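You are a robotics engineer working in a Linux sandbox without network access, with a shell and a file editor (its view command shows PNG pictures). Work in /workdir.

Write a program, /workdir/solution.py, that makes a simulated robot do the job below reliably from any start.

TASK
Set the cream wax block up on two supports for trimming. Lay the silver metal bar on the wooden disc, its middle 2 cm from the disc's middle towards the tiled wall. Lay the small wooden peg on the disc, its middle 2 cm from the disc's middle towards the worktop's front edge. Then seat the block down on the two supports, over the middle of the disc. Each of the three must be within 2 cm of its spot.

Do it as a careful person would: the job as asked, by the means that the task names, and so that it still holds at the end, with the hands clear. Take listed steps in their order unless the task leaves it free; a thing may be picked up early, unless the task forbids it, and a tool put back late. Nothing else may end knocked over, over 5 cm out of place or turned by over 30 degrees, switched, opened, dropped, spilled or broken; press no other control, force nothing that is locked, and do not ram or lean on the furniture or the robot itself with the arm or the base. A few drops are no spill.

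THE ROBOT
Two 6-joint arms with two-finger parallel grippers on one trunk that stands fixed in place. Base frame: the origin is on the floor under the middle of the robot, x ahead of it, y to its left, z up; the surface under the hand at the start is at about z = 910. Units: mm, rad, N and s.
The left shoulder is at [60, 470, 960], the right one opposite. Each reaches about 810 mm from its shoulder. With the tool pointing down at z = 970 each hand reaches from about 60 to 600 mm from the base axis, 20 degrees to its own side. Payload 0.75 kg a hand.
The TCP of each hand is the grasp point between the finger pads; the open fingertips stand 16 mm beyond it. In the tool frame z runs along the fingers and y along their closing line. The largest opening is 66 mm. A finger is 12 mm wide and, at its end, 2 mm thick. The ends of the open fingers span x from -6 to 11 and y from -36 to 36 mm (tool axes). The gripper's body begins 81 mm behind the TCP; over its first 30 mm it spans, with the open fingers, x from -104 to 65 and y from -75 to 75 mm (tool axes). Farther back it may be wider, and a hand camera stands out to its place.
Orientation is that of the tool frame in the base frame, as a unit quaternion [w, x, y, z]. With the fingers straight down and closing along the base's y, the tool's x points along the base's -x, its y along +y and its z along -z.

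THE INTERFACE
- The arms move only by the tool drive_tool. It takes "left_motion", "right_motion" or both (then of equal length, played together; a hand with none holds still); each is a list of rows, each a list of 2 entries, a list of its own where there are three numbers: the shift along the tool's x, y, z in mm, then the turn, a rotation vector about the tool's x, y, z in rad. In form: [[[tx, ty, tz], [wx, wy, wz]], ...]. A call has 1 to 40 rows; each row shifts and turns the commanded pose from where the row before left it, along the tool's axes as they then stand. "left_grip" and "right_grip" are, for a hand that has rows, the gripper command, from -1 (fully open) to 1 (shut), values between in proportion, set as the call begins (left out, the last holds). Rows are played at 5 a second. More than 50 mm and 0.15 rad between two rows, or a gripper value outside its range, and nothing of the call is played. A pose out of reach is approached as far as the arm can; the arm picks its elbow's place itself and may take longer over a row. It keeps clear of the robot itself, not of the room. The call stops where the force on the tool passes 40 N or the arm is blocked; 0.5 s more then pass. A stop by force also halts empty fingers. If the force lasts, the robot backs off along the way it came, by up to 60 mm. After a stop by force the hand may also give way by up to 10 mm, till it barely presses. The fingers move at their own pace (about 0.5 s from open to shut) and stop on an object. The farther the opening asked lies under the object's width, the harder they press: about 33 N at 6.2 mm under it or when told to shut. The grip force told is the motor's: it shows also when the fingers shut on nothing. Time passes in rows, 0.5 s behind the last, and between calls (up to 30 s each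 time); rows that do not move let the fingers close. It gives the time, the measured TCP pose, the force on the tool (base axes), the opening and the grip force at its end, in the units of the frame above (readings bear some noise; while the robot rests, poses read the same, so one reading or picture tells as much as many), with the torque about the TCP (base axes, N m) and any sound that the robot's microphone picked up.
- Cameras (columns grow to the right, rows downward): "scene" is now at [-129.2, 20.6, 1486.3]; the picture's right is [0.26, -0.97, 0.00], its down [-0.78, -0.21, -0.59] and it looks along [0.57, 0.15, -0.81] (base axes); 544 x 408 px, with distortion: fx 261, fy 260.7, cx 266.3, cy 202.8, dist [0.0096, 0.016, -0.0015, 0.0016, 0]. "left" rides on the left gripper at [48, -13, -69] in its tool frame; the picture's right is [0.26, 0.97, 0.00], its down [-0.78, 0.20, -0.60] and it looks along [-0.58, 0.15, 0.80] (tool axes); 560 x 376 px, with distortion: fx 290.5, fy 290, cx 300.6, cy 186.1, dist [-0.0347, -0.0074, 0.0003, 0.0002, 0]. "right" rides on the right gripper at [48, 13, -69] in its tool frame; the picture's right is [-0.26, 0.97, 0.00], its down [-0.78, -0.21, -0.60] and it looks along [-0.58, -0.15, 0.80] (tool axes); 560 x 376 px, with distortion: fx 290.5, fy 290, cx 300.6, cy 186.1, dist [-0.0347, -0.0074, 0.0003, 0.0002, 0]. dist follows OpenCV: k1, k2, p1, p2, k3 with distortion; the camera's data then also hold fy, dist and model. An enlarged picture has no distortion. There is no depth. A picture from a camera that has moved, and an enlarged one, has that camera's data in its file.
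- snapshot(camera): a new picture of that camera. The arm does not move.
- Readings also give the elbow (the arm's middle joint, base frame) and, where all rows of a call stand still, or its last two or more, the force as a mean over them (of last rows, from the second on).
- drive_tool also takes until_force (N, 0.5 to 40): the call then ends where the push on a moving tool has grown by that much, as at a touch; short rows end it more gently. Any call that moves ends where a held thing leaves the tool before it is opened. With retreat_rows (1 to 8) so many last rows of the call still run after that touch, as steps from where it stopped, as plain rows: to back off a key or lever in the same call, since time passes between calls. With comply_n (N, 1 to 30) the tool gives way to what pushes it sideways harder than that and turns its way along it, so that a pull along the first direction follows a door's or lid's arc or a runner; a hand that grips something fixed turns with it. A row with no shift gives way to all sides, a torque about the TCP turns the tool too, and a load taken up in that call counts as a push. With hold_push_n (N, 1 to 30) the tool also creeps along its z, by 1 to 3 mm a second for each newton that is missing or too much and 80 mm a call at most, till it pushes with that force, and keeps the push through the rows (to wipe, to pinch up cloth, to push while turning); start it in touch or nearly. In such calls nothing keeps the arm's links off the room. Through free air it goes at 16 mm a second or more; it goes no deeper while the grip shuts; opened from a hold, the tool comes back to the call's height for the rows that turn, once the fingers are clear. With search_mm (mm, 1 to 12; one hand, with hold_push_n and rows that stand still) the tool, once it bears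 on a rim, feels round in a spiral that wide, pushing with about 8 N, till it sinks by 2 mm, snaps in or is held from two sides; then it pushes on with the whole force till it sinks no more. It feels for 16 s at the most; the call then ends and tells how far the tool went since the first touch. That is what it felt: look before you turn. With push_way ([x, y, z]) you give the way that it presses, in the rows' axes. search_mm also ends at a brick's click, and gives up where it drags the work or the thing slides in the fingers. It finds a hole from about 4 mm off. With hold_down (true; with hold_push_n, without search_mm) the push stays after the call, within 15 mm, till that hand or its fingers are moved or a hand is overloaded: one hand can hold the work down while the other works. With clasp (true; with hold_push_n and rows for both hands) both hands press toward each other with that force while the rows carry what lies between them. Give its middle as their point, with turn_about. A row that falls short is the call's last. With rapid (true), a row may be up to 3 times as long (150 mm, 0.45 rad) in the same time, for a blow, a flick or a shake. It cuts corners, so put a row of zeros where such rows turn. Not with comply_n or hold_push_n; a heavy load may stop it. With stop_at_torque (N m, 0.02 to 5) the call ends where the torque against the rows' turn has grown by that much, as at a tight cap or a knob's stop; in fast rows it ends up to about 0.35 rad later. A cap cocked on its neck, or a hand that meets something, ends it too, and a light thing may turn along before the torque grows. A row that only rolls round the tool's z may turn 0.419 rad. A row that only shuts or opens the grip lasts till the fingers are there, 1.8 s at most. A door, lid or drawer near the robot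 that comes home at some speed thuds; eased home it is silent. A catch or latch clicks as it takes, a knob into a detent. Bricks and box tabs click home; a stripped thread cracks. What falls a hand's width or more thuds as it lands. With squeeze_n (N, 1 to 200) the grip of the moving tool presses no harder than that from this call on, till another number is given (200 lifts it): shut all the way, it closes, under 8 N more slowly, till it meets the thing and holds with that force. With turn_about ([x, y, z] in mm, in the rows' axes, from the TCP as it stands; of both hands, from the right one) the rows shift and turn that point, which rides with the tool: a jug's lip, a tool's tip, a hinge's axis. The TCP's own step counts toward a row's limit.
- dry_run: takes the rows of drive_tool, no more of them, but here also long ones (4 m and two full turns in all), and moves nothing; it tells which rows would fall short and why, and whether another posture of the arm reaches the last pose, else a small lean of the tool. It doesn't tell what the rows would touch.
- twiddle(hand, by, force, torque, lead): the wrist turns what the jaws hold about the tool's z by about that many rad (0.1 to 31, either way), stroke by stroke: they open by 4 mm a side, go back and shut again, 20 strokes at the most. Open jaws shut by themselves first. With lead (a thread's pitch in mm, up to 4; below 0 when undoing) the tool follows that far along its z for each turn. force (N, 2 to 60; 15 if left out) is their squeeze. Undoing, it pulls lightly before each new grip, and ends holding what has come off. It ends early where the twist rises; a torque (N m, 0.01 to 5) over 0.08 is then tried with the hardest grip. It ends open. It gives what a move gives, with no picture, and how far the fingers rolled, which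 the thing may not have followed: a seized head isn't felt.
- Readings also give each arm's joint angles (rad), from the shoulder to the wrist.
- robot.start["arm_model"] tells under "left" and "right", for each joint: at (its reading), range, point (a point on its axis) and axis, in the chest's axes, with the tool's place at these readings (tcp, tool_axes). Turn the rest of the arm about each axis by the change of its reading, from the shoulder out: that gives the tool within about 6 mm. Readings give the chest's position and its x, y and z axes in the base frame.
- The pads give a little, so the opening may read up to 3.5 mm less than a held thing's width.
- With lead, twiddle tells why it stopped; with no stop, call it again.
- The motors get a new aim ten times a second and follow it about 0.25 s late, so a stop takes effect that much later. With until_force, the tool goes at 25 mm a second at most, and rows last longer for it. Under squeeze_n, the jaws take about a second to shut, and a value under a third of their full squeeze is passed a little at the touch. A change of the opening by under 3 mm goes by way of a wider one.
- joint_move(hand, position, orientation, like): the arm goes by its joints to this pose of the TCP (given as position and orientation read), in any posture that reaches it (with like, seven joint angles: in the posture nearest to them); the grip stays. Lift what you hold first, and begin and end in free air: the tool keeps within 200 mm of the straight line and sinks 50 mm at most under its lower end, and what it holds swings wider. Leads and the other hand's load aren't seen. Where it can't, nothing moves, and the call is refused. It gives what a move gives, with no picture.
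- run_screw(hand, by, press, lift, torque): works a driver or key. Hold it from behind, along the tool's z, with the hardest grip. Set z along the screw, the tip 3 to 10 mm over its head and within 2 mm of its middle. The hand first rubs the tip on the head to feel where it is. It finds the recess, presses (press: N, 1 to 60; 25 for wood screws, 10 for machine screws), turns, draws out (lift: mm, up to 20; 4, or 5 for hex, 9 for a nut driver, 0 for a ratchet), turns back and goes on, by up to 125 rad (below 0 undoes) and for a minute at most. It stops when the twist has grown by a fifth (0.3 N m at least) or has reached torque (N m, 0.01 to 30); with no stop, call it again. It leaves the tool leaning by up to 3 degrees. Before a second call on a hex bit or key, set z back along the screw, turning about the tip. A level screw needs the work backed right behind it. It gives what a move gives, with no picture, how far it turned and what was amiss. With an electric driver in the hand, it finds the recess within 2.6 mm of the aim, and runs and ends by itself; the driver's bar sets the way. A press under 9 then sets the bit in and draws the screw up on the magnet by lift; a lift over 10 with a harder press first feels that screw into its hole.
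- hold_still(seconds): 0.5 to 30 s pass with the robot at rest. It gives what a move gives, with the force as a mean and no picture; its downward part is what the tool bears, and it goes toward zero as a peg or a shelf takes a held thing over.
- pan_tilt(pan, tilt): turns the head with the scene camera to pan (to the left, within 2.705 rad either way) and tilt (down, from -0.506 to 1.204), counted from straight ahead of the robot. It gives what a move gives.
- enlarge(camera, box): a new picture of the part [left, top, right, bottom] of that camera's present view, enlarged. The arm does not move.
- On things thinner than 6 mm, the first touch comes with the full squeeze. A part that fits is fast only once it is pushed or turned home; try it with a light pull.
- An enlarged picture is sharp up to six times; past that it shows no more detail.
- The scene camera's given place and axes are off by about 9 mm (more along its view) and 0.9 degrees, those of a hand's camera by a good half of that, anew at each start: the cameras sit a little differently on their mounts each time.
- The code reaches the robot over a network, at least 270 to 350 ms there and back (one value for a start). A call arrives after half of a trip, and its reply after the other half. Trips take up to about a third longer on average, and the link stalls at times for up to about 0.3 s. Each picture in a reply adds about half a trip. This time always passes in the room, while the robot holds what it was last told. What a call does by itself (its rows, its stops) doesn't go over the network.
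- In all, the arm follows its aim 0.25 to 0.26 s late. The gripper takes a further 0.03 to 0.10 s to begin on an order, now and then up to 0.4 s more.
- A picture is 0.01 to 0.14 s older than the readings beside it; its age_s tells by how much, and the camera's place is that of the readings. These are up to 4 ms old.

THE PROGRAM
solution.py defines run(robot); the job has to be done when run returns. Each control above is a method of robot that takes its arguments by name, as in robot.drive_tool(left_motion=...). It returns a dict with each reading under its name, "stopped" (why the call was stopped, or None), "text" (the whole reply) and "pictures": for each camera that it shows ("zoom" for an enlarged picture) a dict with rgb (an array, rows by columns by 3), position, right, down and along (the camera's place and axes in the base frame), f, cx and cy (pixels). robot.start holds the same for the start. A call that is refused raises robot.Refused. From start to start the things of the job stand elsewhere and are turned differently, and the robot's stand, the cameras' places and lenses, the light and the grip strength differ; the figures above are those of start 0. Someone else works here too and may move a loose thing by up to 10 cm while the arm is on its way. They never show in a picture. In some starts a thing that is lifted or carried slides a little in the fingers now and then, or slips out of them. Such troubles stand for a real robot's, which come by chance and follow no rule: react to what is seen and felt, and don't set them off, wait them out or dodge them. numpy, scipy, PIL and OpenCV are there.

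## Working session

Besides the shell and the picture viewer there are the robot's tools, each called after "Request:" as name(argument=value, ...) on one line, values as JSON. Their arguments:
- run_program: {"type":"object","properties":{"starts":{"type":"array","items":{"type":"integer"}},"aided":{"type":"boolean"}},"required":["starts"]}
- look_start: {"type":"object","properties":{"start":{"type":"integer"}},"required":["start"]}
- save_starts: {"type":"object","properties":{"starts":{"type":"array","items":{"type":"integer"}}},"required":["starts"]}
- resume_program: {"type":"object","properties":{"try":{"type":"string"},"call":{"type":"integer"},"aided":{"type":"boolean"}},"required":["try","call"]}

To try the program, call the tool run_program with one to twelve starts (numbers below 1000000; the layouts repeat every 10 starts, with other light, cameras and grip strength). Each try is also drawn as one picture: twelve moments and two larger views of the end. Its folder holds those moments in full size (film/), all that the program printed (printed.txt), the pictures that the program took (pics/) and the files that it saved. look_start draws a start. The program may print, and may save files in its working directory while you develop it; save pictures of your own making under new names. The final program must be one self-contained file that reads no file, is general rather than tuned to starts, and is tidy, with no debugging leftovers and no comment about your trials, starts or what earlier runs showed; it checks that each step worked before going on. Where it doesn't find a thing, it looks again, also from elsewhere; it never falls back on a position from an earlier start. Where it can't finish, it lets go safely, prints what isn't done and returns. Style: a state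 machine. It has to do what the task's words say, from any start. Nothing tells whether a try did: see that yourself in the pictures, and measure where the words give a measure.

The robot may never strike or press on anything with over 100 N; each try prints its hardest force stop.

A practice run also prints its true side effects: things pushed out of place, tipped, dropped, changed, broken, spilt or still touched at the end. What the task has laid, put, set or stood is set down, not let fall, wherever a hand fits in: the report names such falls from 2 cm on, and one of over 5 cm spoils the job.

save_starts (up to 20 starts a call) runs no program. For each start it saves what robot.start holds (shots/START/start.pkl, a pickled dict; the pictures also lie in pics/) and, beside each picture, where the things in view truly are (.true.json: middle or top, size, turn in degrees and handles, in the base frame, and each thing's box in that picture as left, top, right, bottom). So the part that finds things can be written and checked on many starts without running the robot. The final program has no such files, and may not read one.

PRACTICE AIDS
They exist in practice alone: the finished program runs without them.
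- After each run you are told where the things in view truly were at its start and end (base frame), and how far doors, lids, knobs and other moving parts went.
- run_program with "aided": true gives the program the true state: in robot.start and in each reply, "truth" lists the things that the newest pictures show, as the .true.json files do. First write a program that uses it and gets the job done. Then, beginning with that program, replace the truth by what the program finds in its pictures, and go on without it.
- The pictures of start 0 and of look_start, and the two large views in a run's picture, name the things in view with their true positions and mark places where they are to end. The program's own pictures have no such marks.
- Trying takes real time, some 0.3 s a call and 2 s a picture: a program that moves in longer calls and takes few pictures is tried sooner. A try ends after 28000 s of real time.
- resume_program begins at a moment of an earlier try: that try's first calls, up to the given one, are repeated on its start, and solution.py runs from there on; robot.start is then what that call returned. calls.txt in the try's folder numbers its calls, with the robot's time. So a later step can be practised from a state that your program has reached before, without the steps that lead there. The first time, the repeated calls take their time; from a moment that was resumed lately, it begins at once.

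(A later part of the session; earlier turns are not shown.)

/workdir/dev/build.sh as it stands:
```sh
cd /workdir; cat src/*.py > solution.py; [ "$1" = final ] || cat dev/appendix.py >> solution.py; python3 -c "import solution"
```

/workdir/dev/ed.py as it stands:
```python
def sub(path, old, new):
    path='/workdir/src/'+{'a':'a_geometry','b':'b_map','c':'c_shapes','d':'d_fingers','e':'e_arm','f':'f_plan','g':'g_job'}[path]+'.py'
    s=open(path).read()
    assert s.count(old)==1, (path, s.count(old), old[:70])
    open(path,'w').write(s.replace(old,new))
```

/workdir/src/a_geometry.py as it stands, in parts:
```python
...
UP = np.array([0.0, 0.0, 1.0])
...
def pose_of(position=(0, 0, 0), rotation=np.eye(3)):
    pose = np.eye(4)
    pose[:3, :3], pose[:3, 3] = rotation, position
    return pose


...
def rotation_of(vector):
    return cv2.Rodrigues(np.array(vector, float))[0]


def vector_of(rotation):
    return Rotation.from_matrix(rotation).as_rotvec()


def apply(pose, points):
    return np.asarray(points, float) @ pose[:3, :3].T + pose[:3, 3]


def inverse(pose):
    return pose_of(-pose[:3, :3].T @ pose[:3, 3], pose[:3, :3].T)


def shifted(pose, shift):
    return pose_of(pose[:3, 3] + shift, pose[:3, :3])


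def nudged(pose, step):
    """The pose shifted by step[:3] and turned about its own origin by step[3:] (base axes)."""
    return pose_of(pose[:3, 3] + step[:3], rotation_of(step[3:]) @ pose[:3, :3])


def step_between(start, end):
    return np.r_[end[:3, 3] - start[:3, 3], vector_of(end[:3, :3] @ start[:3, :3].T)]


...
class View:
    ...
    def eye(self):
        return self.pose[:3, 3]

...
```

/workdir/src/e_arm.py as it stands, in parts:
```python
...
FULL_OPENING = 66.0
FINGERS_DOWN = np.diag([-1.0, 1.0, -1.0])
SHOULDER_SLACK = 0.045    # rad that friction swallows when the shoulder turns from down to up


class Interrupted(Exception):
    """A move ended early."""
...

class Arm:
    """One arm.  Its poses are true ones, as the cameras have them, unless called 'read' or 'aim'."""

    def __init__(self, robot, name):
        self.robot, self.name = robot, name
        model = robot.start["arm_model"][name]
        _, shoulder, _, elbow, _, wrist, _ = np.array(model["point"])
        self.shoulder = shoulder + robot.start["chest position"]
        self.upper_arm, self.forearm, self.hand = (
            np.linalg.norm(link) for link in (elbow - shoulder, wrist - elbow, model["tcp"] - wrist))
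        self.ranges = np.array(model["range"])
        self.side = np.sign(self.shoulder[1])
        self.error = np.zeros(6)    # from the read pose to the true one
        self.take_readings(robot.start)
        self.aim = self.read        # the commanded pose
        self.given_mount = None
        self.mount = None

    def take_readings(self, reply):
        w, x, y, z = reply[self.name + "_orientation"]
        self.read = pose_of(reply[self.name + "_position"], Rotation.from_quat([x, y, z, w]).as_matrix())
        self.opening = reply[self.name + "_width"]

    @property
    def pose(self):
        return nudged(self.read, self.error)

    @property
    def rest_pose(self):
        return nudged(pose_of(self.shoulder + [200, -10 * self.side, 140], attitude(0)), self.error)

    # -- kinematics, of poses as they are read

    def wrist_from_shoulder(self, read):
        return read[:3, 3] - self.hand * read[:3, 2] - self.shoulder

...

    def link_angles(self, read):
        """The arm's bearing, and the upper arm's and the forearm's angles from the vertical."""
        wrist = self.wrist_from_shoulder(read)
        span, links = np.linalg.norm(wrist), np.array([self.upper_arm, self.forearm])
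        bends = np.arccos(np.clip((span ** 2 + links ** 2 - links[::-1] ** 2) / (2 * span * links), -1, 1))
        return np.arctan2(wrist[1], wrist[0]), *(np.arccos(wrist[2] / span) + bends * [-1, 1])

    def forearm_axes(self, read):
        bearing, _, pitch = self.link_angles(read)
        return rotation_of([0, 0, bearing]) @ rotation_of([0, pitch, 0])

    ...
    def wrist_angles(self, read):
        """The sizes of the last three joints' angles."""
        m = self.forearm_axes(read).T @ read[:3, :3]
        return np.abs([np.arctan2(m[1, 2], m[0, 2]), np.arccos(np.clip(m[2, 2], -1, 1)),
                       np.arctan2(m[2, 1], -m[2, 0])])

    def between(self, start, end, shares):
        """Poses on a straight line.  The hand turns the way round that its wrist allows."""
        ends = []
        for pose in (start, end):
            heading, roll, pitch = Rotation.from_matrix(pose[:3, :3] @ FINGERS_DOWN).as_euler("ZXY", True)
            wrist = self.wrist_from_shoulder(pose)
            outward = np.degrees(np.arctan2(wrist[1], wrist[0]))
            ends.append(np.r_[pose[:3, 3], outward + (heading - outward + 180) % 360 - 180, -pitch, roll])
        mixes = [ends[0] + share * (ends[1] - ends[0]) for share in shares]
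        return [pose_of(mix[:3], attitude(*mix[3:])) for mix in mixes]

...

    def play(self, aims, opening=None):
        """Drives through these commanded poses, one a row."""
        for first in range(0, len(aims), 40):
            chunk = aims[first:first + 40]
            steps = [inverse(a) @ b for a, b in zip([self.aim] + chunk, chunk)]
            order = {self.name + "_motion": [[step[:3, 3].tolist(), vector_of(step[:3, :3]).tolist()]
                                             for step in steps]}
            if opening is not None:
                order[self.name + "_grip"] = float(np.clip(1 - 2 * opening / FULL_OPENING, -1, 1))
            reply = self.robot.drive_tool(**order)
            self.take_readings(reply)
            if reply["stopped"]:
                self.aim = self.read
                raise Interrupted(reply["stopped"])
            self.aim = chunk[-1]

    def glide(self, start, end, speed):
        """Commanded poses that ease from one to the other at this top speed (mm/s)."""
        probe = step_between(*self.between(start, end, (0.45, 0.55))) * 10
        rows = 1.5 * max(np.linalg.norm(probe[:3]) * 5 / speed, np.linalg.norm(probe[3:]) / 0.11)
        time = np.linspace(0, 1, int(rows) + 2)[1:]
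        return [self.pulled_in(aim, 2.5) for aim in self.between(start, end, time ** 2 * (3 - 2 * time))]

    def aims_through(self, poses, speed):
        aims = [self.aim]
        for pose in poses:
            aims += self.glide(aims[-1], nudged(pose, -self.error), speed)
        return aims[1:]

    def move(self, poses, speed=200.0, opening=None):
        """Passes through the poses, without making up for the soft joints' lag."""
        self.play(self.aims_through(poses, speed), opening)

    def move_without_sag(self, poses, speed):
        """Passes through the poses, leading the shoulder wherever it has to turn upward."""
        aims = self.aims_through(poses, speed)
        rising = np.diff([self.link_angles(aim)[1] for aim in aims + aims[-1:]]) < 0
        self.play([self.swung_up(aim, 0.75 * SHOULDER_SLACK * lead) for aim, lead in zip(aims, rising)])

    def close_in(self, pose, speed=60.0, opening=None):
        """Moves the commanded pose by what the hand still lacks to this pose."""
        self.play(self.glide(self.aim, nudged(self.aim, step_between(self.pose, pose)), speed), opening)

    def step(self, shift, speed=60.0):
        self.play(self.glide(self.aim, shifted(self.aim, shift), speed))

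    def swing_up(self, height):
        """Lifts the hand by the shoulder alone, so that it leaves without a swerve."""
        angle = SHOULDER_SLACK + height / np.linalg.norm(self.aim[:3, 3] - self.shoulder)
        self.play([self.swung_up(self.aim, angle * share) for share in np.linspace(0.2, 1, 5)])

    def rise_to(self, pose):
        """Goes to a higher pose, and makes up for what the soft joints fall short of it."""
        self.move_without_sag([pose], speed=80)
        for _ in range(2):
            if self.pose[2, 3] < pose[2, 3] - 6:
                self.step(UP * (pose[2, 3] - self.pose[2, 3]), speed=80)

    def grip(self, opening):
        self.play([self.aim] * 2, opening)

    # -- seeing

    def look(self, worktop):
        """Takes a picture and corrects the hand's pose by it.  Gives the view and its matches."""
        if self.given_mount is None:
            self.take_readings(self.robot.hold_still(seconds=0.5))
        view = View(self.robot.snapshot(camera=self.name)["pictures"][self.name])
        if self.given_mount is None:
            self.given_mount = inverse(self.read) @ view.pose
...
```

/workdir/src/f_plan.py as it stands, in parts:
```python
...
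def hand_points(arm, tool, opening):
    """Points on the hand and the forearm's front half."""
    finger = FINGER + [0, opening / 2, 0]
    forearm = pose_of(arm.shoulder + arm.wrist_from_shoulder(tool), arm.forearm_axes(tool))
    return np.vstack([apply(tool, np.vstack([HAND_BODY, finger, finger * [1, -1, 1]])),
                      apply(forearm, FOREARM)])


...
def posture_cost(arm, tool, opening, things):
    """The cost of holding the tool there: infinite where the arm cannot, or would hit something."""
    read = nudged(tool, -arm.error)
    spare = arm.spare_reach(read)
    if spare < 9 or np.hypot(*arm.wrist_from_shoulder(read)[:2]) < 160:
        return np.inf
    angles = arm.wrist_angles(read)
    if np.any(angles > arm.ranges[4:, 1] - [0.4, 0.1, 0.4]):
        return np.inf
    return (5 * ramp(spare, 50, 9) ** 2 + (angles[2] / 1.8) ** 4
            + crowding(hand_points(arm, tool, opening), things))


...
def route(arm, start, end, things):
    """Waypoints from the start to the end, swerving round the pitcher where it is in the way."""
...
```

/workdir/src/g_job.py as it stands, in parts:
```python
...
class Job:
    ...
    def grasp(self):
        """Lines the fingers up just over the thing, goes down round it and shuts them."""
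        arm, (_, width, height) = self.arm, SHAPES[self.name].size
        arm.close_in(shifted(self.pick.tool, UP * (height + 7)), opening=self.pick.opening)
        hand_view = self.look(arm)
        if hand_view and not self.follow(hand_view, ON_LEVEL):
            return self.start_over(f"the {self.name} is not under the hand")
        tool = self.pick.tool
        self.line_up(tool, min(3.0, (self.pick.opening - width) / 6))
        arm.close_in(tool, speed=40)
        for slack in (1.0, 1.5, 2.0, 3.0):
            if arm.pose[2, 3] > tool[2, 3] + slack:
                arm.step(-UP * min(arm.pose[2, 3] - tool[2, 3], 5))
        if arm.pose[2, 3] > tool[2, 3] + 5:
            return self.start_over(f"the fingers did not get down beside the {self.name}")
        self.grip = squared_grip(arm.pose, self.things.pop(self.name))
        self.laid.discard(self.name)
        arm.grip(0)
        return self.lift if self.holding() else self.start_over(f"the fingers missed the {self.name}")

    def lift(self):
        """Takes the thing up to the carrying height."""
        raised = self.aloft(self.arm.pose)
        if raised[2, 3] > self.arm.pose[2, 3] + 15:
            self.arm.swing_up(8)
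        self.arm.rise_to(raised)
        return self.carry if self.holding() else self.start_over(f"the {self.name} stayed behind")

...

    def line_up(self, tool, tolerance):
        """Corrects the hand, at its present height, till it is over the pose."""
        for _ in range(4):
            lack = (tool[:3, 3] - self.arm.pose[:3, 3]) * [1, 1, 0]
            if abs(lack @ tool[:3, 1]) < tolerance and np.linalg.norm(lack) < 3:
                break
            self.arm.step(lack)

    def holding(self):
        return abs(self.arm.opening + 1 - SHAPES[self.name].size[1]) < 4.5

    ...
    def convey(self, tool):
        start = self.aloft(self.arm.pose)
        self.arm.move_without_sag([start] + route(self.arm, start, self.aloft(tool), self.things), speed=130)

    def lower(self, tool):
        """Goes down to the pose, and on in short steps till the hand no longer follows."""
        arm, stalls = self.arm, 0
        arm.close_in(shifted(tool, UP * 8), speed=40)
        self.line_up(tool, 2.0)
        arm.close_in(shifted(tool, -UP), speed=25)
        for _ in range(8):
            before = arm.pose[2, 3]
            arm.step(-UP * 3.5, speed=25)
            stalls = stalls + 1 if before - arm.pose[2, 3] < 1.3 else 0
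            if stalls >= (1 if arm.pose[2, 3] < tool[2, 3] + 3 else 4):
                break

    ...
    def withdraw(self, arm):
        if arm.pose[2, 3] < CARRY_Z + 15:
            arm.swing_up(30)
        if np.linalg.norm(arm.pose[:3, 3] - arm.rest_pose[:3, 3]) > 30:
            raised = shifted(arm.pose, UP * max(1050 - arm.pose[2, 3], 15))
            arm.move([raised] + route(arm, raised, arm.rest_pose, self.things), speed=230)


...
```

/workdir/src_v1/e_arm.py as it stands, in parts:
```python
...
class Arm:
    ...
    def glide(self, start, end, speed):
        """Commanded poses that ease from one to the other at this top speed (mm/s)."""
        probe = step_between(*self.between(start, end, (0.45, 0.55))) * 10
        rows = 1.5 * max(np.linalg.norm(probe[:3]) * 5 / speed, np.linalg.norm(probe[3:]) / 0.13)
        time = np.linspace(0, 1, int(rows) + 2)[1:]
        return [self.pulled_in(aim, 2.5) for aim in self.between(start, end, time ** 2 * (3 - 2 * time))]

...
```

```bash
cd /workdir && cp -r src src_v2 && PYTHONPATH=dev python3 - <<'EOF'
from ed import sub
s=open('src/e_arm.py').read()
sub('e','''SHOULDER_SLACK = 0.045    # rad that friction swallows when the shoulder turns from down to up
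''','''
# How far (rad) friction makes each joint trail its command, when its angle grows and when it falls.
# The shoulder's lag on the way up grows with the arm's stretch (per mm).
LAG_FORTH = np.array([0.002, 0.006, 0.010, 0.002, 0.003, 0.004])
LAG_BACK = np.array([0.002, 0.004, 0.010, 0.002, 0.008, 0.004])
LAG_BY_STRETCH = np.array([0, 5e-5, 0, 0, 0, 0])
''')
sub('e','''        self.aim = self.read        # the commanded pose
''','''        self.stand_at_reading()
''')
sub('e','''    @property
    def pose(self):''','''    def stand_at_reading(self):
        self.aim = self.read        # the pose that the arm is to follow
        self.lead = np.zeros(6)     # how far each joint is commanded ahead of that
        self.command = self.read

    @property
    def pose(self):''')
a=s.index("    def link_angles("); b=s.index("    def between(")
sub('e',s[a:b],'''    def joints_at(self, read):
        """The arm's bearing, the upper arm's angle from the vertical, the elbow's and the wrist's."""
        wrist = self.wrist_from_shoulder(read)
        span, links = np.linalg.norm(wrist), np.array([self.upper_arm, self.forearm])
        bends = np.arccos(np.clip((span ** 2 + links ** 2 - links[::-1] ** 2) / (2 * span * links), -1, 1))
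        joints = [np.arctan2(wrist[1], wrist[0]), np.arccos(wrist[2] / span) - bends[0], bends.sum()]
        m = forearm_axes(joints).T @ read[:3, :3]
        return np.r_[joints, np.arctan2(m[1, 2], m[0, 2]), np.arccos(np.clip(m[2, 2], -1, 1)),
                     np.arctan2(m[2, 1], -m[2, 0])]

    def pose_at(self, joints):
        upper_arm = Rotation.from_euler("ZY", joints[:2]).apply(UP * self.upper_arm)
        forearm = forearm_axes(joints)
        tool = forearm @ Rotation.from_euler("ZYZ", joints[3:]).as_matrix()
        return pose_of(self.shoulder + upper_arm + self.forearm * forearm[:, 2] + self.hand * tool[:, 2], tool)

''')
sub('e','''class Arm:''','''def forearm_axes(joints):
    return rotation_of([0, 0, joints[0]]) @ rotation_of([0, joints[1] + joints[2], 0])


class Arm:''')
a=s.index("    def play("); b=s.index("    def glide(")
sub('e',s[a:b],'''    def commands_for(self, aims):
        """Poses to command, one a row, that lead each joint by its lag along these aims."""
        track = np.array([self.joints_at(aim) for aim in [self.aim] + aims])
        commands = [self.command]
        for aim, joints, ahead in zip([self.aim] + aims, track, np.diff(track, axis=0, append=track[-1:])):
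            back = LAG_BACK + LAG_BY_STRETCH * np.linalg.norm(aim[:3, 3] - self.shoulder)
            self.lead = np.clip(self.lead + 30 * ahead, -back, LAG_FORTH)
            command = self.pose_at(joints + self.lead)
            step = step_between(commands[-1], command)
            rows = 1 + int(max(np.linalg.norm(step[:3]) / 48, np.linalg.norm(step[3:]) / 0.14))
            commands += self.between(commands[-1], command, np.linspace(0, 1, rows + 1)[1:])
        return commands[1:]

    def play(self, aims, opening=None):
        """Drives along these aims, about one a row."""
        commands = self.commands_for(aims)
        for first in range(0, len(commands), 40):
            chunk = commands[first:first + 40]
            steps = [inverse(a) @ b for a, b in zip([self.command] + chunk, chunk)]
            order = {self.name + "_motion": [[step[:3, 3].tolist(), vector_of(step[:3, :3]).tolist()]
                                             for step in steps]}
            if opening is not None:
                order[self.name + "_grip"] = float(np.clip(1 - 2 * opening / FULL_OPENING, -1, 1))
            reply = self.robot.drive_tool(**order)
            self.take_readings(reply)
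            if reply["stopped"]:
                self.stand_at_reading()
                raise Interrupted(reply["stopped"])
            self.command = chunk[-1]
        self.aim = aims[-1]

''')
sub('e','''        """Commanded poses that ease''','''        """Aims that ease''')
sub('e','np.linalg.norm(probe[3:]) / 0.11)','np.linalg.norm(probe[3:]) / 0.13)')
a=s.index("    def aims_through("); b=s.index("    # -- seeing")
sub('e',s[a:b],'''    def move(self, poses, speed=200.0, opening=None):
        """Passes through the poses, to within some millimetres."""
        aims = [self.aim]
        for pose in poses:
            aims += self.glide(aims[-1], nudged(pose, -self.error), speed)
        self.play(aims[1:], opening)

    def close_in(self, pose, speed=60.0, opening=None):
        """Moves the aim by what the hand still lacks to this pose."""
        self.play(self.glide(self.aim, nudged(self.aim, step_between(self.pose, pose)), speed), opening)

    def line_up(self, pose, tolerance):
        """Corrects the hand till it is at the pose, within the tolerance across the fingers."""
        for _ in range(4):
            lack = pose[:3, 3] - self.pose[:3, 3]
            if abs(lack @ pose[:3, 1]) > tolerance or np.hypot(*lack[:2]) > 3 or abs(lack[2]) > 6:
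                self.close_in(pose)

    def sink(self, depth):
        self.play(self.glide(self.aim, shifted(self.aim, -UP * depth), 30.0))

    def swing_up(self, height):
        """Lifts the hand by the shoulder alone, so that it leaves without a swerve."""
        joints = self.joints_at(self.aim)
        swing = np.eye(6)[1] * height / np.linalg.norm(self.aim[:3, 3] - self.shoulder)
        self.play([self.pose_at(joints - swing * share) for share in (0.15, 0.4, 0.7, 1)])

    def grip(self, opening):
        self.play([self.aim], opening)

''')
sub('f','''    forearm = pose_of(arm.shoulder + arm.wrist_from_shoulder(tool), arm.forearm_axes(tool))''',
'''    forearm = pose_of(arm.shoulder + arm.wrist_from_shoulder(tool), forearm_axes(arm.joints_at(tool)))''')
sub('f','''    angles = arm.wrist_angles(read)''','''    angles = np.abs(arm.joints_at(read)[3:])''')
s=open('src/g_job.py').read()
a=s.index("    def line_up("); b=s.index("    def holding(")
sub('g',s[a:b],'')
sub('g','''        self.line_up(tool, min(3.0, (self.pick.opening - width) / 6))''','''        arm.line_up(shifted(tool, UP * (height + 7)), min(2.5, (self.pick.opening - width) / 6))''')
sub('g','''arm.step(-UP * min(arm.pose[2, 3] - tool[2, 3], 5))''','''arm.sink(min(arm.pose[2, 3] - tool[2, 3], 5))''')
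sub('g','''            self.arm.swing_up(8)
        self.arm.rise_to(raised)
''','''            self.arm.swing_up(14)
        self.arm.move([raised], speed=80)
''')
sub('g','''        self.arm.move_without_sag([start] + route(''','''        self.arm.move([start] + route(''')
sub('g','''        arm.close_in(shifted(tool, UP * 8), speed=40)
        self.line_up(tool, 2.0)
        arm.close_in(shifted(tool, -UP), speed=25)
        for _ in range(8):
            before = arm.pose[2, 3]
            arm.step(-UP * 3.5, speed=25)
            stalls = stalls + 1 if before - arm.pose[2, 3] < 1.3 else 0
''','''        arm.close_in(shifted(tool, UP * 13), speed=50)
        arm.line_up(shifted(tool, UP * 13), 2.0)
        arm.close_in(shifted(tool, UP), speed=25)
        for _ in range(10):
            before = arm.pose[2, 3]
            arm.sink(3)
            stalls = stalls + 1 if before - arm.pose[2, 3] < 1.3 else 0
''')
sub('g','arm.swing_up(30)','arm.swing_up(36)')
EOF
sh dev/build.sh && python3 dev/layouts.py 1 | cut -c1-120
```

```text
1 yaw Setting(yaw=110, shift=array([0., 0., 0.])) 4.8s
    bar 8.7 left 45 pick (h-90 l40 r0) 52 place (h-70 l40 r12) 20 pit 29 1 0.2s
    peg 3.5 left 1 pick (h-90 l22 r0) 90 place (h-70 l22 r9) 31 pit 29 1 0.1s
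    block 3.7 left 2 pick (h-0 l28 r0) 164 place (h-70 l28 r13) 35 pit 28 1 0.1s
```

Request:
run_program(starts=[27,28,34,30])

```text
start 27: the program ran to its end; ended at 282 s after 137 calls; force stops 0; side effects: none; picture: runs/009_start27/film.png
truly, at the start (base frame, mm): wick centring bar middle [314.0, -221.0, 916.0], turned 90.0 degrees; large wooden lid middle [572.0, -151.0, 917.0], turned 90.0 degrees; plain wooden peg middle [466.0, -182.0, 915.0], turned -180.0 degrees; soy wax block middle [317.0, -27.0, 924.0], turned -180.0 degrees; used pitcher middle [509.0, 239.0, 966.0], turned 110.0 degrees
truly, at the end (base frame, mm): wick centring bar middle [589.0, -152.0, 930.0], turned 83.0 degrees; large wooden lid middle [568.0, -151.0, 917.0], turned 90.0 degrees; plain wooden peg middle [548.0, -150.0, 929.0], turned 174.0 degrees; soy wax block middle [560.0, -151.0, 949.0], turned -95.0 degrees; microwave time dial middle [440.0, 472.0, 1007.0], turned to -0.0 degrees (shut 0.0, open 330.0); microwave start button middle [450.0, 450.0, 899.0], slid to -0.0 (shut 0.0, open 2.0); microwave stop button middle [450.0, 494.0, 899.0], slid to -0.0 (shut 0.0, open 2.0); microwave door middle [466.0, 716.0, 1001.0], turned to 0.0 degrees (shut 0.0, open 100.0); used pitcher middle [509.0, 239.0, 966.0], turned 110.0 degrees
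truly, parts that move: microwave time dial turns from 0 (shut) to 330 (open) degrees: -0 at the start, -0 to -0 on the way, -0 at the end; microwave door turns from 0 (shut) to 100 (open) degrees: 0 at the start, 0 to 0 on the way, 0 at the end; microwave start button slides from 0 (shut) to 2 (open) mm: -0 at the start, -0 to -0 on the way, -0 at the end; microwave stop button slides from 0 (shut) to 2 (open) mm: -0 at the start, -0 to -0 on the way, -0 at the end; wash-up unit cupboard door turns from 0 (shut) to 94 (open) degrees: 0 at the start, 0 to 0 on the way, 0 at the end
Looking again: the block is not where it was.
Done: the block is seated on the bar and the peg.

start 28: the program ran to its end; ended at 162 s after 76 calls; force stops 0; side effects: none; picture: runs/009_start28/film.png
truly, at the start (base frame, mm): wick centring bar middle [390.0, -58.0, 916.0], turned 90.0 degrees; large wooden lid middle [516.0, 117.0, 917.0], turned 90.0 degrees; plain wooden peg middle [391.0, 207.0, 915.0], turned 180.0 degrees; soy wax block middle [464.0, 283.0, 924.0], turned 180.0 degrees; used pitcher middle [509.0, 469.0, 966.0], turned 110.0 degrees
truly, at the end (base frame, mm): wick centring bar middle [535.0, 118.0, 930.0], turned 95.0 degrees; large wooden lid middle [516.0, 117.0, 917.0], turned 90.0 degrees; plain wooden peg middle [495.0, 115.0, 929.0], turned -174.0 degrees; soy wax block middle [512.0, 116.0, 949.0], turned 96.0 degrees; used pitcher middle [509.0, 469.0, 966.0], turned 110.0 degrees; microwave time dial middle [441.0, 672.0, 1007.0], turned to -0.0 degrees (shut 0.0, open 330.0); microwave stop button middle [450.0, 694.0, 899.0], slid to -0.0 (shut 0.0, open 2.0)
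truly, parts that move: microwave time dial turns from 0 (shut) to 330 (open) degrees: -0 at the start, -0 to -0 on the way, -0 at the end; microwave start button slides from 0 (shut) to 2 (open) mm: -0 at the start, -0 to -0 on the way, -0 at the end; microwave stop button slides from 0 (shut) to 2 (open) mm: -0 at the start, -0 to -0 on the way, -0 at the end; wash-up unit cupboard door turns from 0 (shut) to 94 (open) degrees: 0 at the start, 0 to 0 on the way, 0 at the end
Done: the block is seated on the bar and the peg.

start 34: the program ran to its end; ended at 237 s after 110 calls; force stops 0; side effects: none; picture: runs/009_start34/film.png
truly, at the start (base frame, mm): wick centring bar middle [489.0, -83.0, 918.0], turned 90.0 degrees; large wooden lid middle [593.0, 144.0, 917.0], turned 90.0 degrees; plain wooden peg middle [284.0, 17.0, 915.0], turned -180.0 degrees; soy wax block middle [354.0, 221.0, 924.0], turned -180.0 degrees; used pitcher middle [509.0, 375.0, 966.0], turned 110.0 degrees
truly, at the end (base frame, mm): wick centring bar middle [612.0, 146.0, 930.0], turned 105.0 degrees; large wooden lid middle [593.0, 144.0, 917.0], turned 90.0 degrees; plain wooden peg middle [573.0, 139.0, 929.0], turned -165.0 degrees; soy wax block middle [591.0, 139.0, 949.0], turned 105.0 degrees; used pitcher middle [509.0, 375.0, 966.0], turned 110.0 degrees
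truly, parts that move: microwave start button slides from 0 (shut) to 2 (open) mm: -0 at the start, -0 to -0 on the way, -0 at the end; microwave stop button slides from 0 (shut) to 2 (open) mm: -0 at the start, -0 to -0 on the way, -0 at the end; tap spout turns from 0 (shut) to 60 (open) degrees: 0 at the start, 0 to 0 on the way, 0 at the end; wash-up unit cupboard door turns from 0 (shut) to 94 (open) degrees: 0 at the start, 0 to 0 on the way, 0 at the end
Looking again: the peg is not where it was.
Done: the block is seated on the bar and the peg.

start 30: the program ran to its end; ended at 160 s after 76 calls; force stops 0; side effects: none; picture: runs/009_start30/film.png
truly, at the start (base frame, mm): wick centring bar middle [338.0, -49.0, 916.0], turned 90.0 degrees; large wooden lid middle [583.0, 186.0, 917.0], turned 90.0 degrees; plain wooden peg middle [314.0, 182.0, 915.0], turned 180.0 degrees; soy wax block middle [517.0, 289.0, 924.0], turned 180.0 degrees; used pitcher middle [558.0, 506.0, 966.0], turned 110.0 degrees
truly, at the end (base frame, mm): wick centring bar middle [600.0, 186.0, 930.0], turned 97.0 degrees; large wooden lid middle [577.0, 185.0, 917.0], turned 90.0 degrees; plain wooden peg middle [558.0, 184.0, 929.0], turned -171.0 degrees; soy wax block middle [578.0, 182.0, 949.0], turned 97.0 degrees; used pitcher middle [558.0, 506.0, 966.0], turned 110.0 degrees
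truly, parts that move: microwave time dial turns from 0 (shut) to 330 (open) degrees: -0 at the start, -0 to -0 on the way, -0 at the end; microwave start button slides from 0 (shut) to 2 (open) mm: -0 at the start, -0 to -0 on the way, -0 at the end; microwave stop button slides from 0 (shut) to 2 (open) mm: -0 at the start, -0 to -0 on the way, -0 at the end; wash-up unit cupboard door turns from 0 (shut) to 94 (open) degrees: 0 at the start, 0 to 0 on the way, 0 at the end
Done: the block is seated on the bar and the peg.
```

```bash
cd /workdir && for s in 27 30 34; do python3 dev/replay.py runs/009_start$s -v > /tmp/r$s.txt & done; wait; grep -A14 ' set_down' /tmp/r30.txt | grep -v ' choose\|look \|approach\|check\|^--' | cut -c1-110; echo; grep ' choose\|approach\|set_down\|Looking' /tmp/r27.txt | sed 's/pitcher[^ ]* [^ ]* [^ ]*//' | cut -c1-150;  echo; grep 'approach\|Looking' /tmp/r34.txt | cut -c1-150
```

```text
30 t72 set_down [594.7 222.3 943.9] (h-85 l22 r6)
    31 l n3 [595.1 221.8 952.6] (h-85 l22 r6) lag [0.7 0.2 -5.5] w 21.4 F [30.5, -10.7, 2.1]
    32 l n3 [595.0 222.8 945.3] (h-85 l22 r6) lag [0.9 0.7 -5.1] w 21.4 F [29.4, -10.3, 1.6]
    33 l n1 [596.1 222.9 944.7] (h-85 l23 r6) lag [2.0 0.8 -2.7] w 21.4 F [20.9, -6.5, 12.9]
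    34 l n1 [596.7 223.2 945.6] (h-85 l23 r6) lag [2.6 1.1 -1.8] w 34.3 F [-6.0, 1.8, -1.0]
    35 l n4 [593.8 224.6 979.0] (h-85 l24 r9) lag [-0.0 2.4 -4.1] w 34.3 F [26.2, -8.4, 3.0]
    36 l n21 [255.0 453.4 1100.2] (h-3 l0 r0) lag [-1.4 -0.7 -0.5] w 34.3 F [12.2, -2.6, 6.0]
    37 confirm disc [577.7 179.6 910.0] yaw -0 tilt 0 d [-2.7 -0.2 0.0] sup 1.00 shown 0.81 like 1.00
    37 confirm block [514.2 283.1 910.0] yaw -0 tilt 0 d [-0.2 -0.0 -0.0] sup 0.98 shown 1.00 like 1.00
    37 confirm bar [601.9 181.1 924.0] yaw -84 tilt 0 d [0.0 0.1 -0.0] sup 0.97 shown 1.00 like 0.79
    38 l n20 [311.8 205.4 979.5] (h-90 l16 r0) lag [0.5 1.0 1.0] w 66.0 F [1.4, -0.1, 6.7]
49 t108 set_down [556.0 177.0 942.8] (h-84 l10 r6)
    50 l n3 [555.5 176.5 951.2] (h-84 l10 r6) lag [1.9 0.7 -5.2] w 9.0 F [29.5, -14.9, 3.8]
    51 l n3 [556.0 177.8 943.2] (h-84 l11 r6) lag [1.8 1.4 -5.9] w 9.0 F [-12.9, 7.2, -2.2]
    52 l n1 [555.5 178.0 943.2] (h-84 l11 r6) lag [1.3 1.6 -2.9] w 9.0 F [4.9, -2.2, 6.9]
    53 l n1 [557.0 178.2 943.5] (h-84 l11 r6) lag [2.8 1.8 -2.6] w 22.1 F [17.7, -9.3, 12.1]
    54 l n4 [556.1 178.3 978.2] (h-83 l13 r9) lag [2.1 1.8 -3.8] w 21.9 F [26.1, -15.1, 4.9]
    55 l n20 [256.7 454.9 1099.2] (h-2 l-0 r0) lag [0.5 0.2 -1.4] w 21.9 F [11.9, -1.3, 6.7]
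    56 confirm disc [574.0 179.3 910.0] yaw -0 tilt 0 d [-3.7 -0.4 0.0] sup 1.00 shown 0.81 like 0.94
    56 confirm block [514.5 283.2 910.0] yaw -0 tilt 0 d [0.3 0.1 -0.0] sup 0.98 shown 1.00 like 1.00
    56 confirm bar [597.4 180.6 924.0] yaw -84 tilt 0 d [0.1 -4.6 -0.0] sup 0.98 shown 1.00 like 0.75
    56 confirm peg [555.7 180.7 924.0] yaw -82 tilt 0 d [-1.4 -1.4 -0.0] sup 0.60 shown 1.00 like 1.00
    57 l n14 [482.2 285.5 980.2] (h-0 l22 r-0) lag [0.1 2.0 -0.2] w 66.0 F [2.8, -1.0, 6.6]
69 t144 set_down [572.3 177.5 958.5] (h-84 l23 r6)
    70 l n2 [571.6 177.5 971.9] (h-83 l22 r6) lag [0.2 1.9 -1.5] w 55.2 F [-19.2, 8.9, -2.9]
    71 l n4 [572.7 177.7 958.5] (h-83 l22 r6) lag [0.6 2.1 -2.6] w 55.2 F [10.5, -5.7, 10.3]
    72 l n1 [573.6 176.6 958.3] (h-83 l23 r6) lag [1.5 1.0 0.2] w 55.2 F [13.5, -5.3, 13.0]
    73 l n1 [574.1 176.8 958.6] (h-83 l23 r6) lag [2.0 1.2 0.5] w 66.0 F [-0.6, 0.9, -0.1]
    74 l n4 [572.6 178.2 988.0] (h-84 l25 r9) lag [1.3 2.2 -5.9] w 66.0 F [21.4, -10.8, 2.3]
    75 l n20 [256.3 456.2 1100.3] (h-2 l-0 r0) lag [0.2 1.6 -0.1] w 66.0 F [11.1, -3.2, 6.8]
    76 confirm disc [574.1 179.2 910.0] yaw 0 tilt 0 d [0.1 -0.1 -0.0] sup 1.00 shown 0.61 like 0.91
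    76 confirm block [575.5 175.9 935.3] yaw -83 tilt 2 d [1.1 -0.4 0.0] sup 1.00 shown 1.00 like 0.99
    76 confirm bar [597.1 180.0 924.0] yaw -83 tilt 0 d [0.5 -0.3 -0.0] sup 1.00 shown 0.29 like 0.76
    76 confirm peg [556.4 178.0 924.0] yaw -82 tilt 0 d [2.8 0.4 -0.0] sup 1.00 shown 0.49 like 1.00
Done: the block is seated on the bar and the peg.

18 t31 choose disc[578.5 -153.3 910.0]-0 bar[320.8 -223.4 910.0]91 peg[472.2 -184.3 910.0]90 block[322.8 -29.5 910.0]-0 
18 t31 approach bar right pick [321.3 -266.0 930.9] (h91 l22 r0) place [592.6 -196.4 945.9] (h85 l22 r-6) aside=False
31 t78 set_down [592.4 -198.4 945.5] (h85 l22 r-6)
38 t92 choose disc[578.3 -153.3 910.0]-0 peg[472.2 -184.3 910.0]90 block[322.8 -29.5 910.0]-0  bar[598.7 -155.1 924.0]84
38 t92 approach peg right pick [472.2 -184.9 930.9] (h90 l22 r0) place [557.2 -153.0 945.1] (h84 l22 r-3) aside=False
50 t112 set_down [557.3 -152.2 945.1] (h84 l21 r-3)
58 t128 choose disc[573.8 -153.1 910.0]-0 block[322.8 -29.5 910.0]-0  bar[594.9 -154.8 924.0]84 peg[555.7 -152.5 924.0]83
58 t128 approach block right pick [322.2 -29.5 932.4] (h-0 l22 r-0) place [569.6 -152.6 960.3] (h84 l22 r-9) aside=False
Looking again: the block is not where it was.
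69 t142 choose disc[574.0 -153.1 910.0]-0  bar[595.1 -154.9 924.0]84 peg[556.2 -154.5 924.0]84 block[414.4 -25.4 910.0]-1
69 t142 approach block right pick [413.8 -25.4 932.4] (h-1 l22 r0) place [571.2 -152.9 959.1] (h84 l22 r-7) aside=False
81 t172 set_down [570.5 -152.1 957.9] (h84 l23 r-10)
97 t205 choose disc[574.1 -153.1 910.0]-0  bar[594.7 -154.4 924.0]84 block[572.3 -152.9 935.2]84 peg[544.1 -157.3 924.0]75
97 t205 approach block right pick [571.9 -156.2 959.5] (h84 l34 r0) place [477.7 -62.3 932.6] (h45 l34 r0) aside=True
111 t233 set_down [477.2 -62.8 933.4] (h45 l34 r0)
118 t247 choose disc[574.0 -153.3 910.0]-0  bar[594.7 -154.4 924.0]84 peg[548.1 -152.4 924.0]84 block[480.2 -62.1 910.0]45
118 t247 approach block right pick [479.8 -62.5 932.4] (h45 l22 r-0) place [566.9 -151.9 959.0] (h84 l22 r-6) aside=False
130 t267 set_down [565.7 -152.3 959.6] (h84 l23 r-9)
137 t282 choose disc[573.7 -153.2 910.0]-0  bar[594.6 -154.4 924.0]84 peg[548.8 -151.2 924.0]85 block[566.1 -153.6 935.1]85

18 t31 approach bar right pick [477.4 -111.6 929.7] (h93 l8 r-0) place [390.0 -54.3 929.7] (h90 l8 r0) aside=True
38 t97 approach bar left pick [389.9 27.0 930.5] (h-90 l16 r0) place [580.3 197.9 946.0] (h-75 l16 r9) aside=False
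57 t137 approach peg left pick [267.5 27.2 931.1] (h-89 l28 r-0) place [553.8 154.9 945.3] (h-74 l28 r3) aside=False
Looking again: the peg is not where it was.
67 t150 approach peg left pick [284.3 -41.0 931.1] (h-90 l28 r0) place [554.1 155.1 945.3] (h-74 l28 r3) aside=False
87 t195 approach block left pick [332.6 230.4 932.6] (h1 l28 r-0) place [568.0 153.0 960.5] (h-74 l28 r9) aside=False
```

```bash
cd /workdir && python3 dev/replay.py runs/009_start27 -d58,87,88,89,90,91,118 > /dev/null; awk '$1>=81 && $1<=97' /tmp/r27.txt | grep -v choose | cut -c1-120;  awk '$1>=40 && $1<=57' /tmp/r27.txt | grep -v choose | cut -c1-120; awk '$1>=41 && $1<=49' /tmp/r30.txt | grep -v choose | cut -c1-120
```

```text
    81 fit_held block [577.7 -153.9 966.6] yaw 83 tilt 10 d [-1.2 -0.0 0.5] sup 0.96 shown 0.78 like 0.96
    81 aim disc [573.8 -153.2 910.0] yaw -0 tilt 0 d [-0.2 -0.1 -0.0] sup 1.00 shown 0.61 like 0.97
    81 aim bar [597.7 -155.0 924.0] yaw 85 tilt 0 d [0.2 -2.6 -0.0] sup 0.83 shown 0.54 like 0.76
    81 aim peg [555.4 -153.5 924.0] yaw 85 tilt 0 d [0.9 0.9 -0.0] sup 0.94 shown 1.00 like 1.00
81 t172 set_down [570.5 -152.1 957.9] (h84 l23 r-10)
    82 r n3 [572.1 -150.3 970.6] (h84 l23 r-9) lag [-1.0 -0.4 -2.7] w 55.2 F [6.3, 2.6, 5.9]
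    83 r n4 [570.8 -152.3 958.0] (h84 l23 r-10) lag [-0.7 -0.7 -3.6] w 55.2 F [26.5, 16.2, 2.5]
    84 r n1 [571.2 -152.3 957.5] (h84 l23 r-10) lag [-0.3 -0.7 -1.1] w 55.2 F [8.5, 4.6, 5.7]
    85 r n1 [570.8 -152.6 956.6] (h84 l23 r-10) lag [-0.7 -1.0 -2.0] w 66.0 F [8.0, 4.5, 4.1]
    86 r n4 [569.8 -153.5 992.0] (h83 l25 r-12) lag [-1.3 -1.6 -2.5] w 66.0 F [20.8, 12.1, 2.6]
    87 r n20 [263.3 -465.1 1107.5] (h1 l0 r5) lag [-3.7 -1.3 -0.5] w 66.0 F [9.8, 1.5, 6.9]
87 t187 check 
    88 confirm disc [574.1 -153.1 910.0] yaw -0 tilt 0 d [0.0 -0.0 -0.0] sup 1.00 shown 0.61 like 1.00
    88 confirm block [572.1 -153.0 935.2] yaw 84 tilt 2 d [-0.6 2.4 0.0] sup 0.98 shown 1.00 like 0.95
    88 confirm bar [594.6 -154.4 924.0] yaw 84 tilt 0 d [0.4 0.5 -0.0] sup 0.94 shown 0.30 like 0.90
    88 confirm peg [556.4 -153.3 924.0] yaw 84 tilt 0 d [1.2 -0.1 -0.0] sup 0.71 shown 0.46 like 0.42
88 t187 find 
    94 confirm disc [574.1 -153.1 910.0] yaw -0 tilt 0 d [0.0 0.0 -0.0] sup 1.00 shown 0.61 like 0.99
    94 confirm block [572.3 -152.9 935.2] yaw 84 tilt 3 d [0.1 -0.2 0.0] sup 0.96 shown 1.00 like 0.97
    94 confirm bar [594.7 -154.4 924.0] yaw 84 tilt 0 d [0.0 -0.1 -0.0] sup 0.94 shown 0.30 like 0.96
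    94 confirm peg [556.7 -153.6 924.0] yaw 84 tilt 0 d [1.0 -0.4 0.0] sup 0.95 shown 0.45 like 0.14
    94 confirm pitcher [523.0 212.1 910.0] yaw 0 tilt 0 d [0.1 0.0 0.0] sup 0.74 shown 1.00 like 1.00
94 t187 look_elsewhere 
    95 l n12 [314.5 167.2 1087.5] (h-41 l1 r-2) lag [0.1 2.7 2.5] w 66.0 F [-9.8, 12.9, -10.1]
    96 look l 579 [4.4 -5.5 0.0] [-1.8 0.7 3.5]
    97 l n11 [261.5 456.2 1098.4] (h3 l-1 r-3) lag [-2.9 1.7 -1.6] w 66.0 F [10.9, -1.5, 7.3]
97 t205 approach block right pick [571.9 -156.2 959.5] (h84 l34 r0) place [477.7 -62.3 932.6] (h45 l34 r0) aside=True
    41 look r 214 [7.9 -1.0 7.8] [5.1 -0.2 0.2]
    41 confirm peg [472.7 -184.3 909.6] yaw 90 tilt 2 d [-0.0 -0.5 -0.4] sup 1.00 shown 1.00 like 1.00
41 t98 grasp 
    42 r n6 [474.2 -183.2 949.9] (h90 l22 r-2) lag [0.7 -1.0 0.7] w 34.0 F [-14.6, -9.1, -1.4]
    43 look r 97 [7.7 -1.5 7.8] [4.9 0.0 -0.1]
    43 confirm peg [472.7 -184.3 909.6] yaw 90 tilt 2 d [0.1 0.0 -0.0] sup 1.00 shown 0.93 like 1.00
    44 r n4 [471.3 -183.1 930.4] (h90 l22 r-2) lag [-0.7 0.1 0.9] w 34.0 F [3.5, 0.8, 9.3]
    45 r n1 [470.8 -182.7 929.6] (h90 l22 r-2) lag [-1.2 0.5 0.1] w 9.0 F [9.4, 5.1, 10.5]
45 t106 lift 
    46 r n4 [471.1 -182.5 942.3] (h90 l23 r-3) lag [-1.6 0.3 -1.1] w 9.0 F [17.0, 10.4, -1.4]
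    47 r n4 [470.3 -183.0 975.3] (h91 l22 r-2) lag [-0.5 -0.3 -0.8] w 9.0 F [-1.3, -0.8, -8.4]
47 t110 carry 
    48 r n7 [556.9 -154.3 975.2] (h84 l22 r-3) lag [-0.3 -1.2 -0.9] w 9.0 F [-26.9, -13.1, -7.4]
48 t112 aim 
    49 look r 123 [6.6 -3.2 8.2] [5.0 0.1 1.3]
    50 fit_held peg [556.6 -156.5 955.0] yaw 86 tilt 3 d [1.2 -0.1 -0.0] sup 0.96 shown 0.66 like 1.00
    50 aim disc [578.3 -153.3 910.0] yaw -0 tilt 0 d [0.1 0.0 0.0] sup 1.00 shown 0.73 like 0.98
    50 aim bar [599.6 -155.2 924.0] yaw 85 tilt 0 d [-0.1 -0.9 -0.0] sup 0.91 shown 0.74 like 0.86
50 t112 set_down [557.3 -152.2 945.1] (h84 l21 r-3)
    51 r n3 [557.7 -151.4 956.9] (h84 l21 r-3) lag [-0.1 -0.8 -1.9] w 9.0 F [6.2, 2.3, 6.5]
    52 r n4 [556.9 -152.4 945.9] (h85 l21 r-3) lag [-0.4 -1.0 -2.1] w 9.0 F [6.4, 3.7, 8.1]
    53 r n1 [557.5 -152.6 944.5] (h85 l21 r-3) lag [0.2 -1.2 -0.5] w 9.0 F [8.8, 4.9, 10.7]
    54 r n1 [558.0 -152.2 944.5] (h85 l22 r-3) lag [0.7 -0.8 2.5] w 9.0 F [7.4, 4.5, 11.5]
    55 r n1 [559.1 -152.3 944.3] (h84 l22 r-3) lag [1.8 -0.9 2.3] w 21.8 F [4.1, 1.8, 8.5]
    56 r n4 [557.2 -153.1 974.2] (h84 l23 r-6) lag [-0.6 -1.9 -3.7] w 22.0 F [26.3, 13.4, 4.3]
    57 r n21 [264.7 -464.4 1108.0] (h2 l0 r5) lag [-1.9 -1.2 -0.2] w 22.0 F [9.7, 1.1, 6.6]
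57 t128 check 
    41 l n6 [312.2 175.5 950.4] (h-90 l16 r2) lag [2.2 0.2 2.6] w 34.0 F [-8.6, 9.2, 0.1]
    42 look l 106 [-2.7 -3.8 1.2] [0.4 0.3 -2.3]
    42 confirm peg [311.5 177.4 909.9] yaw 90 tilt 1 d [-0.1 -0.2 -0.0] sup 1.00 shown 1.00 like 1.00
    43 l n4 [309.3 177.4 929.5] (h-91 l15 r1) lag [1.0 1.2 1.0] w 34.0 F [1.8, -1.1, 7.4]
    44 l n1 [307.7 177.0 929.0] (h-91 l15 r1) lag [-0.6 0.8 0.5] w 9.0 F [1.6, -0.4, 9.2]
44 t100 lift 
    45 l n4 [308.5 176.7 939.3] (h-91 l17 r2) lag [-0.5 1.1 -3.1] w 9.0 F [7.5, -7.0, -5.6]
    46 l n4 [308.3 177.5 974.6] (h-90 l15 r1) lag [0.6 0.5 -0.1] w 9.0 F [0.8, 0.5, -10.6]
46 t104 carry 
    47 l n16 [558.3 178.8 974.8] (h-84 l16 r3) lag [1.5 1.2 -0.3] w 9.0 F [-26.8, 12.8, -8.0]
47 t108 aim 
    48 look l 153 [-3.7 -5.2 0.7] [0.5 0.4 -2.4]
    49 fit_held peg [559.6 177.1 955.6] yaw -85 tilt 6 d [0.3 0.5 1.2] sup 0.85 shown 0.64 like 1.00
    49 aim disc [577.8 179.7 910.0] yaw -0 tilt 0 d [0.1 0.1 0.0] sup 1.00 shown 0.71 like 0.99
    49 aim bar [604.1 181.4 924.0] yaw -87 tilt 0 d [-0.0 2.2 -0.0] sup 0.97 shown 0.52 like 0.77
49 t108 set_down [556.0 177.0 942.8] (h-84 l10 r6)
```

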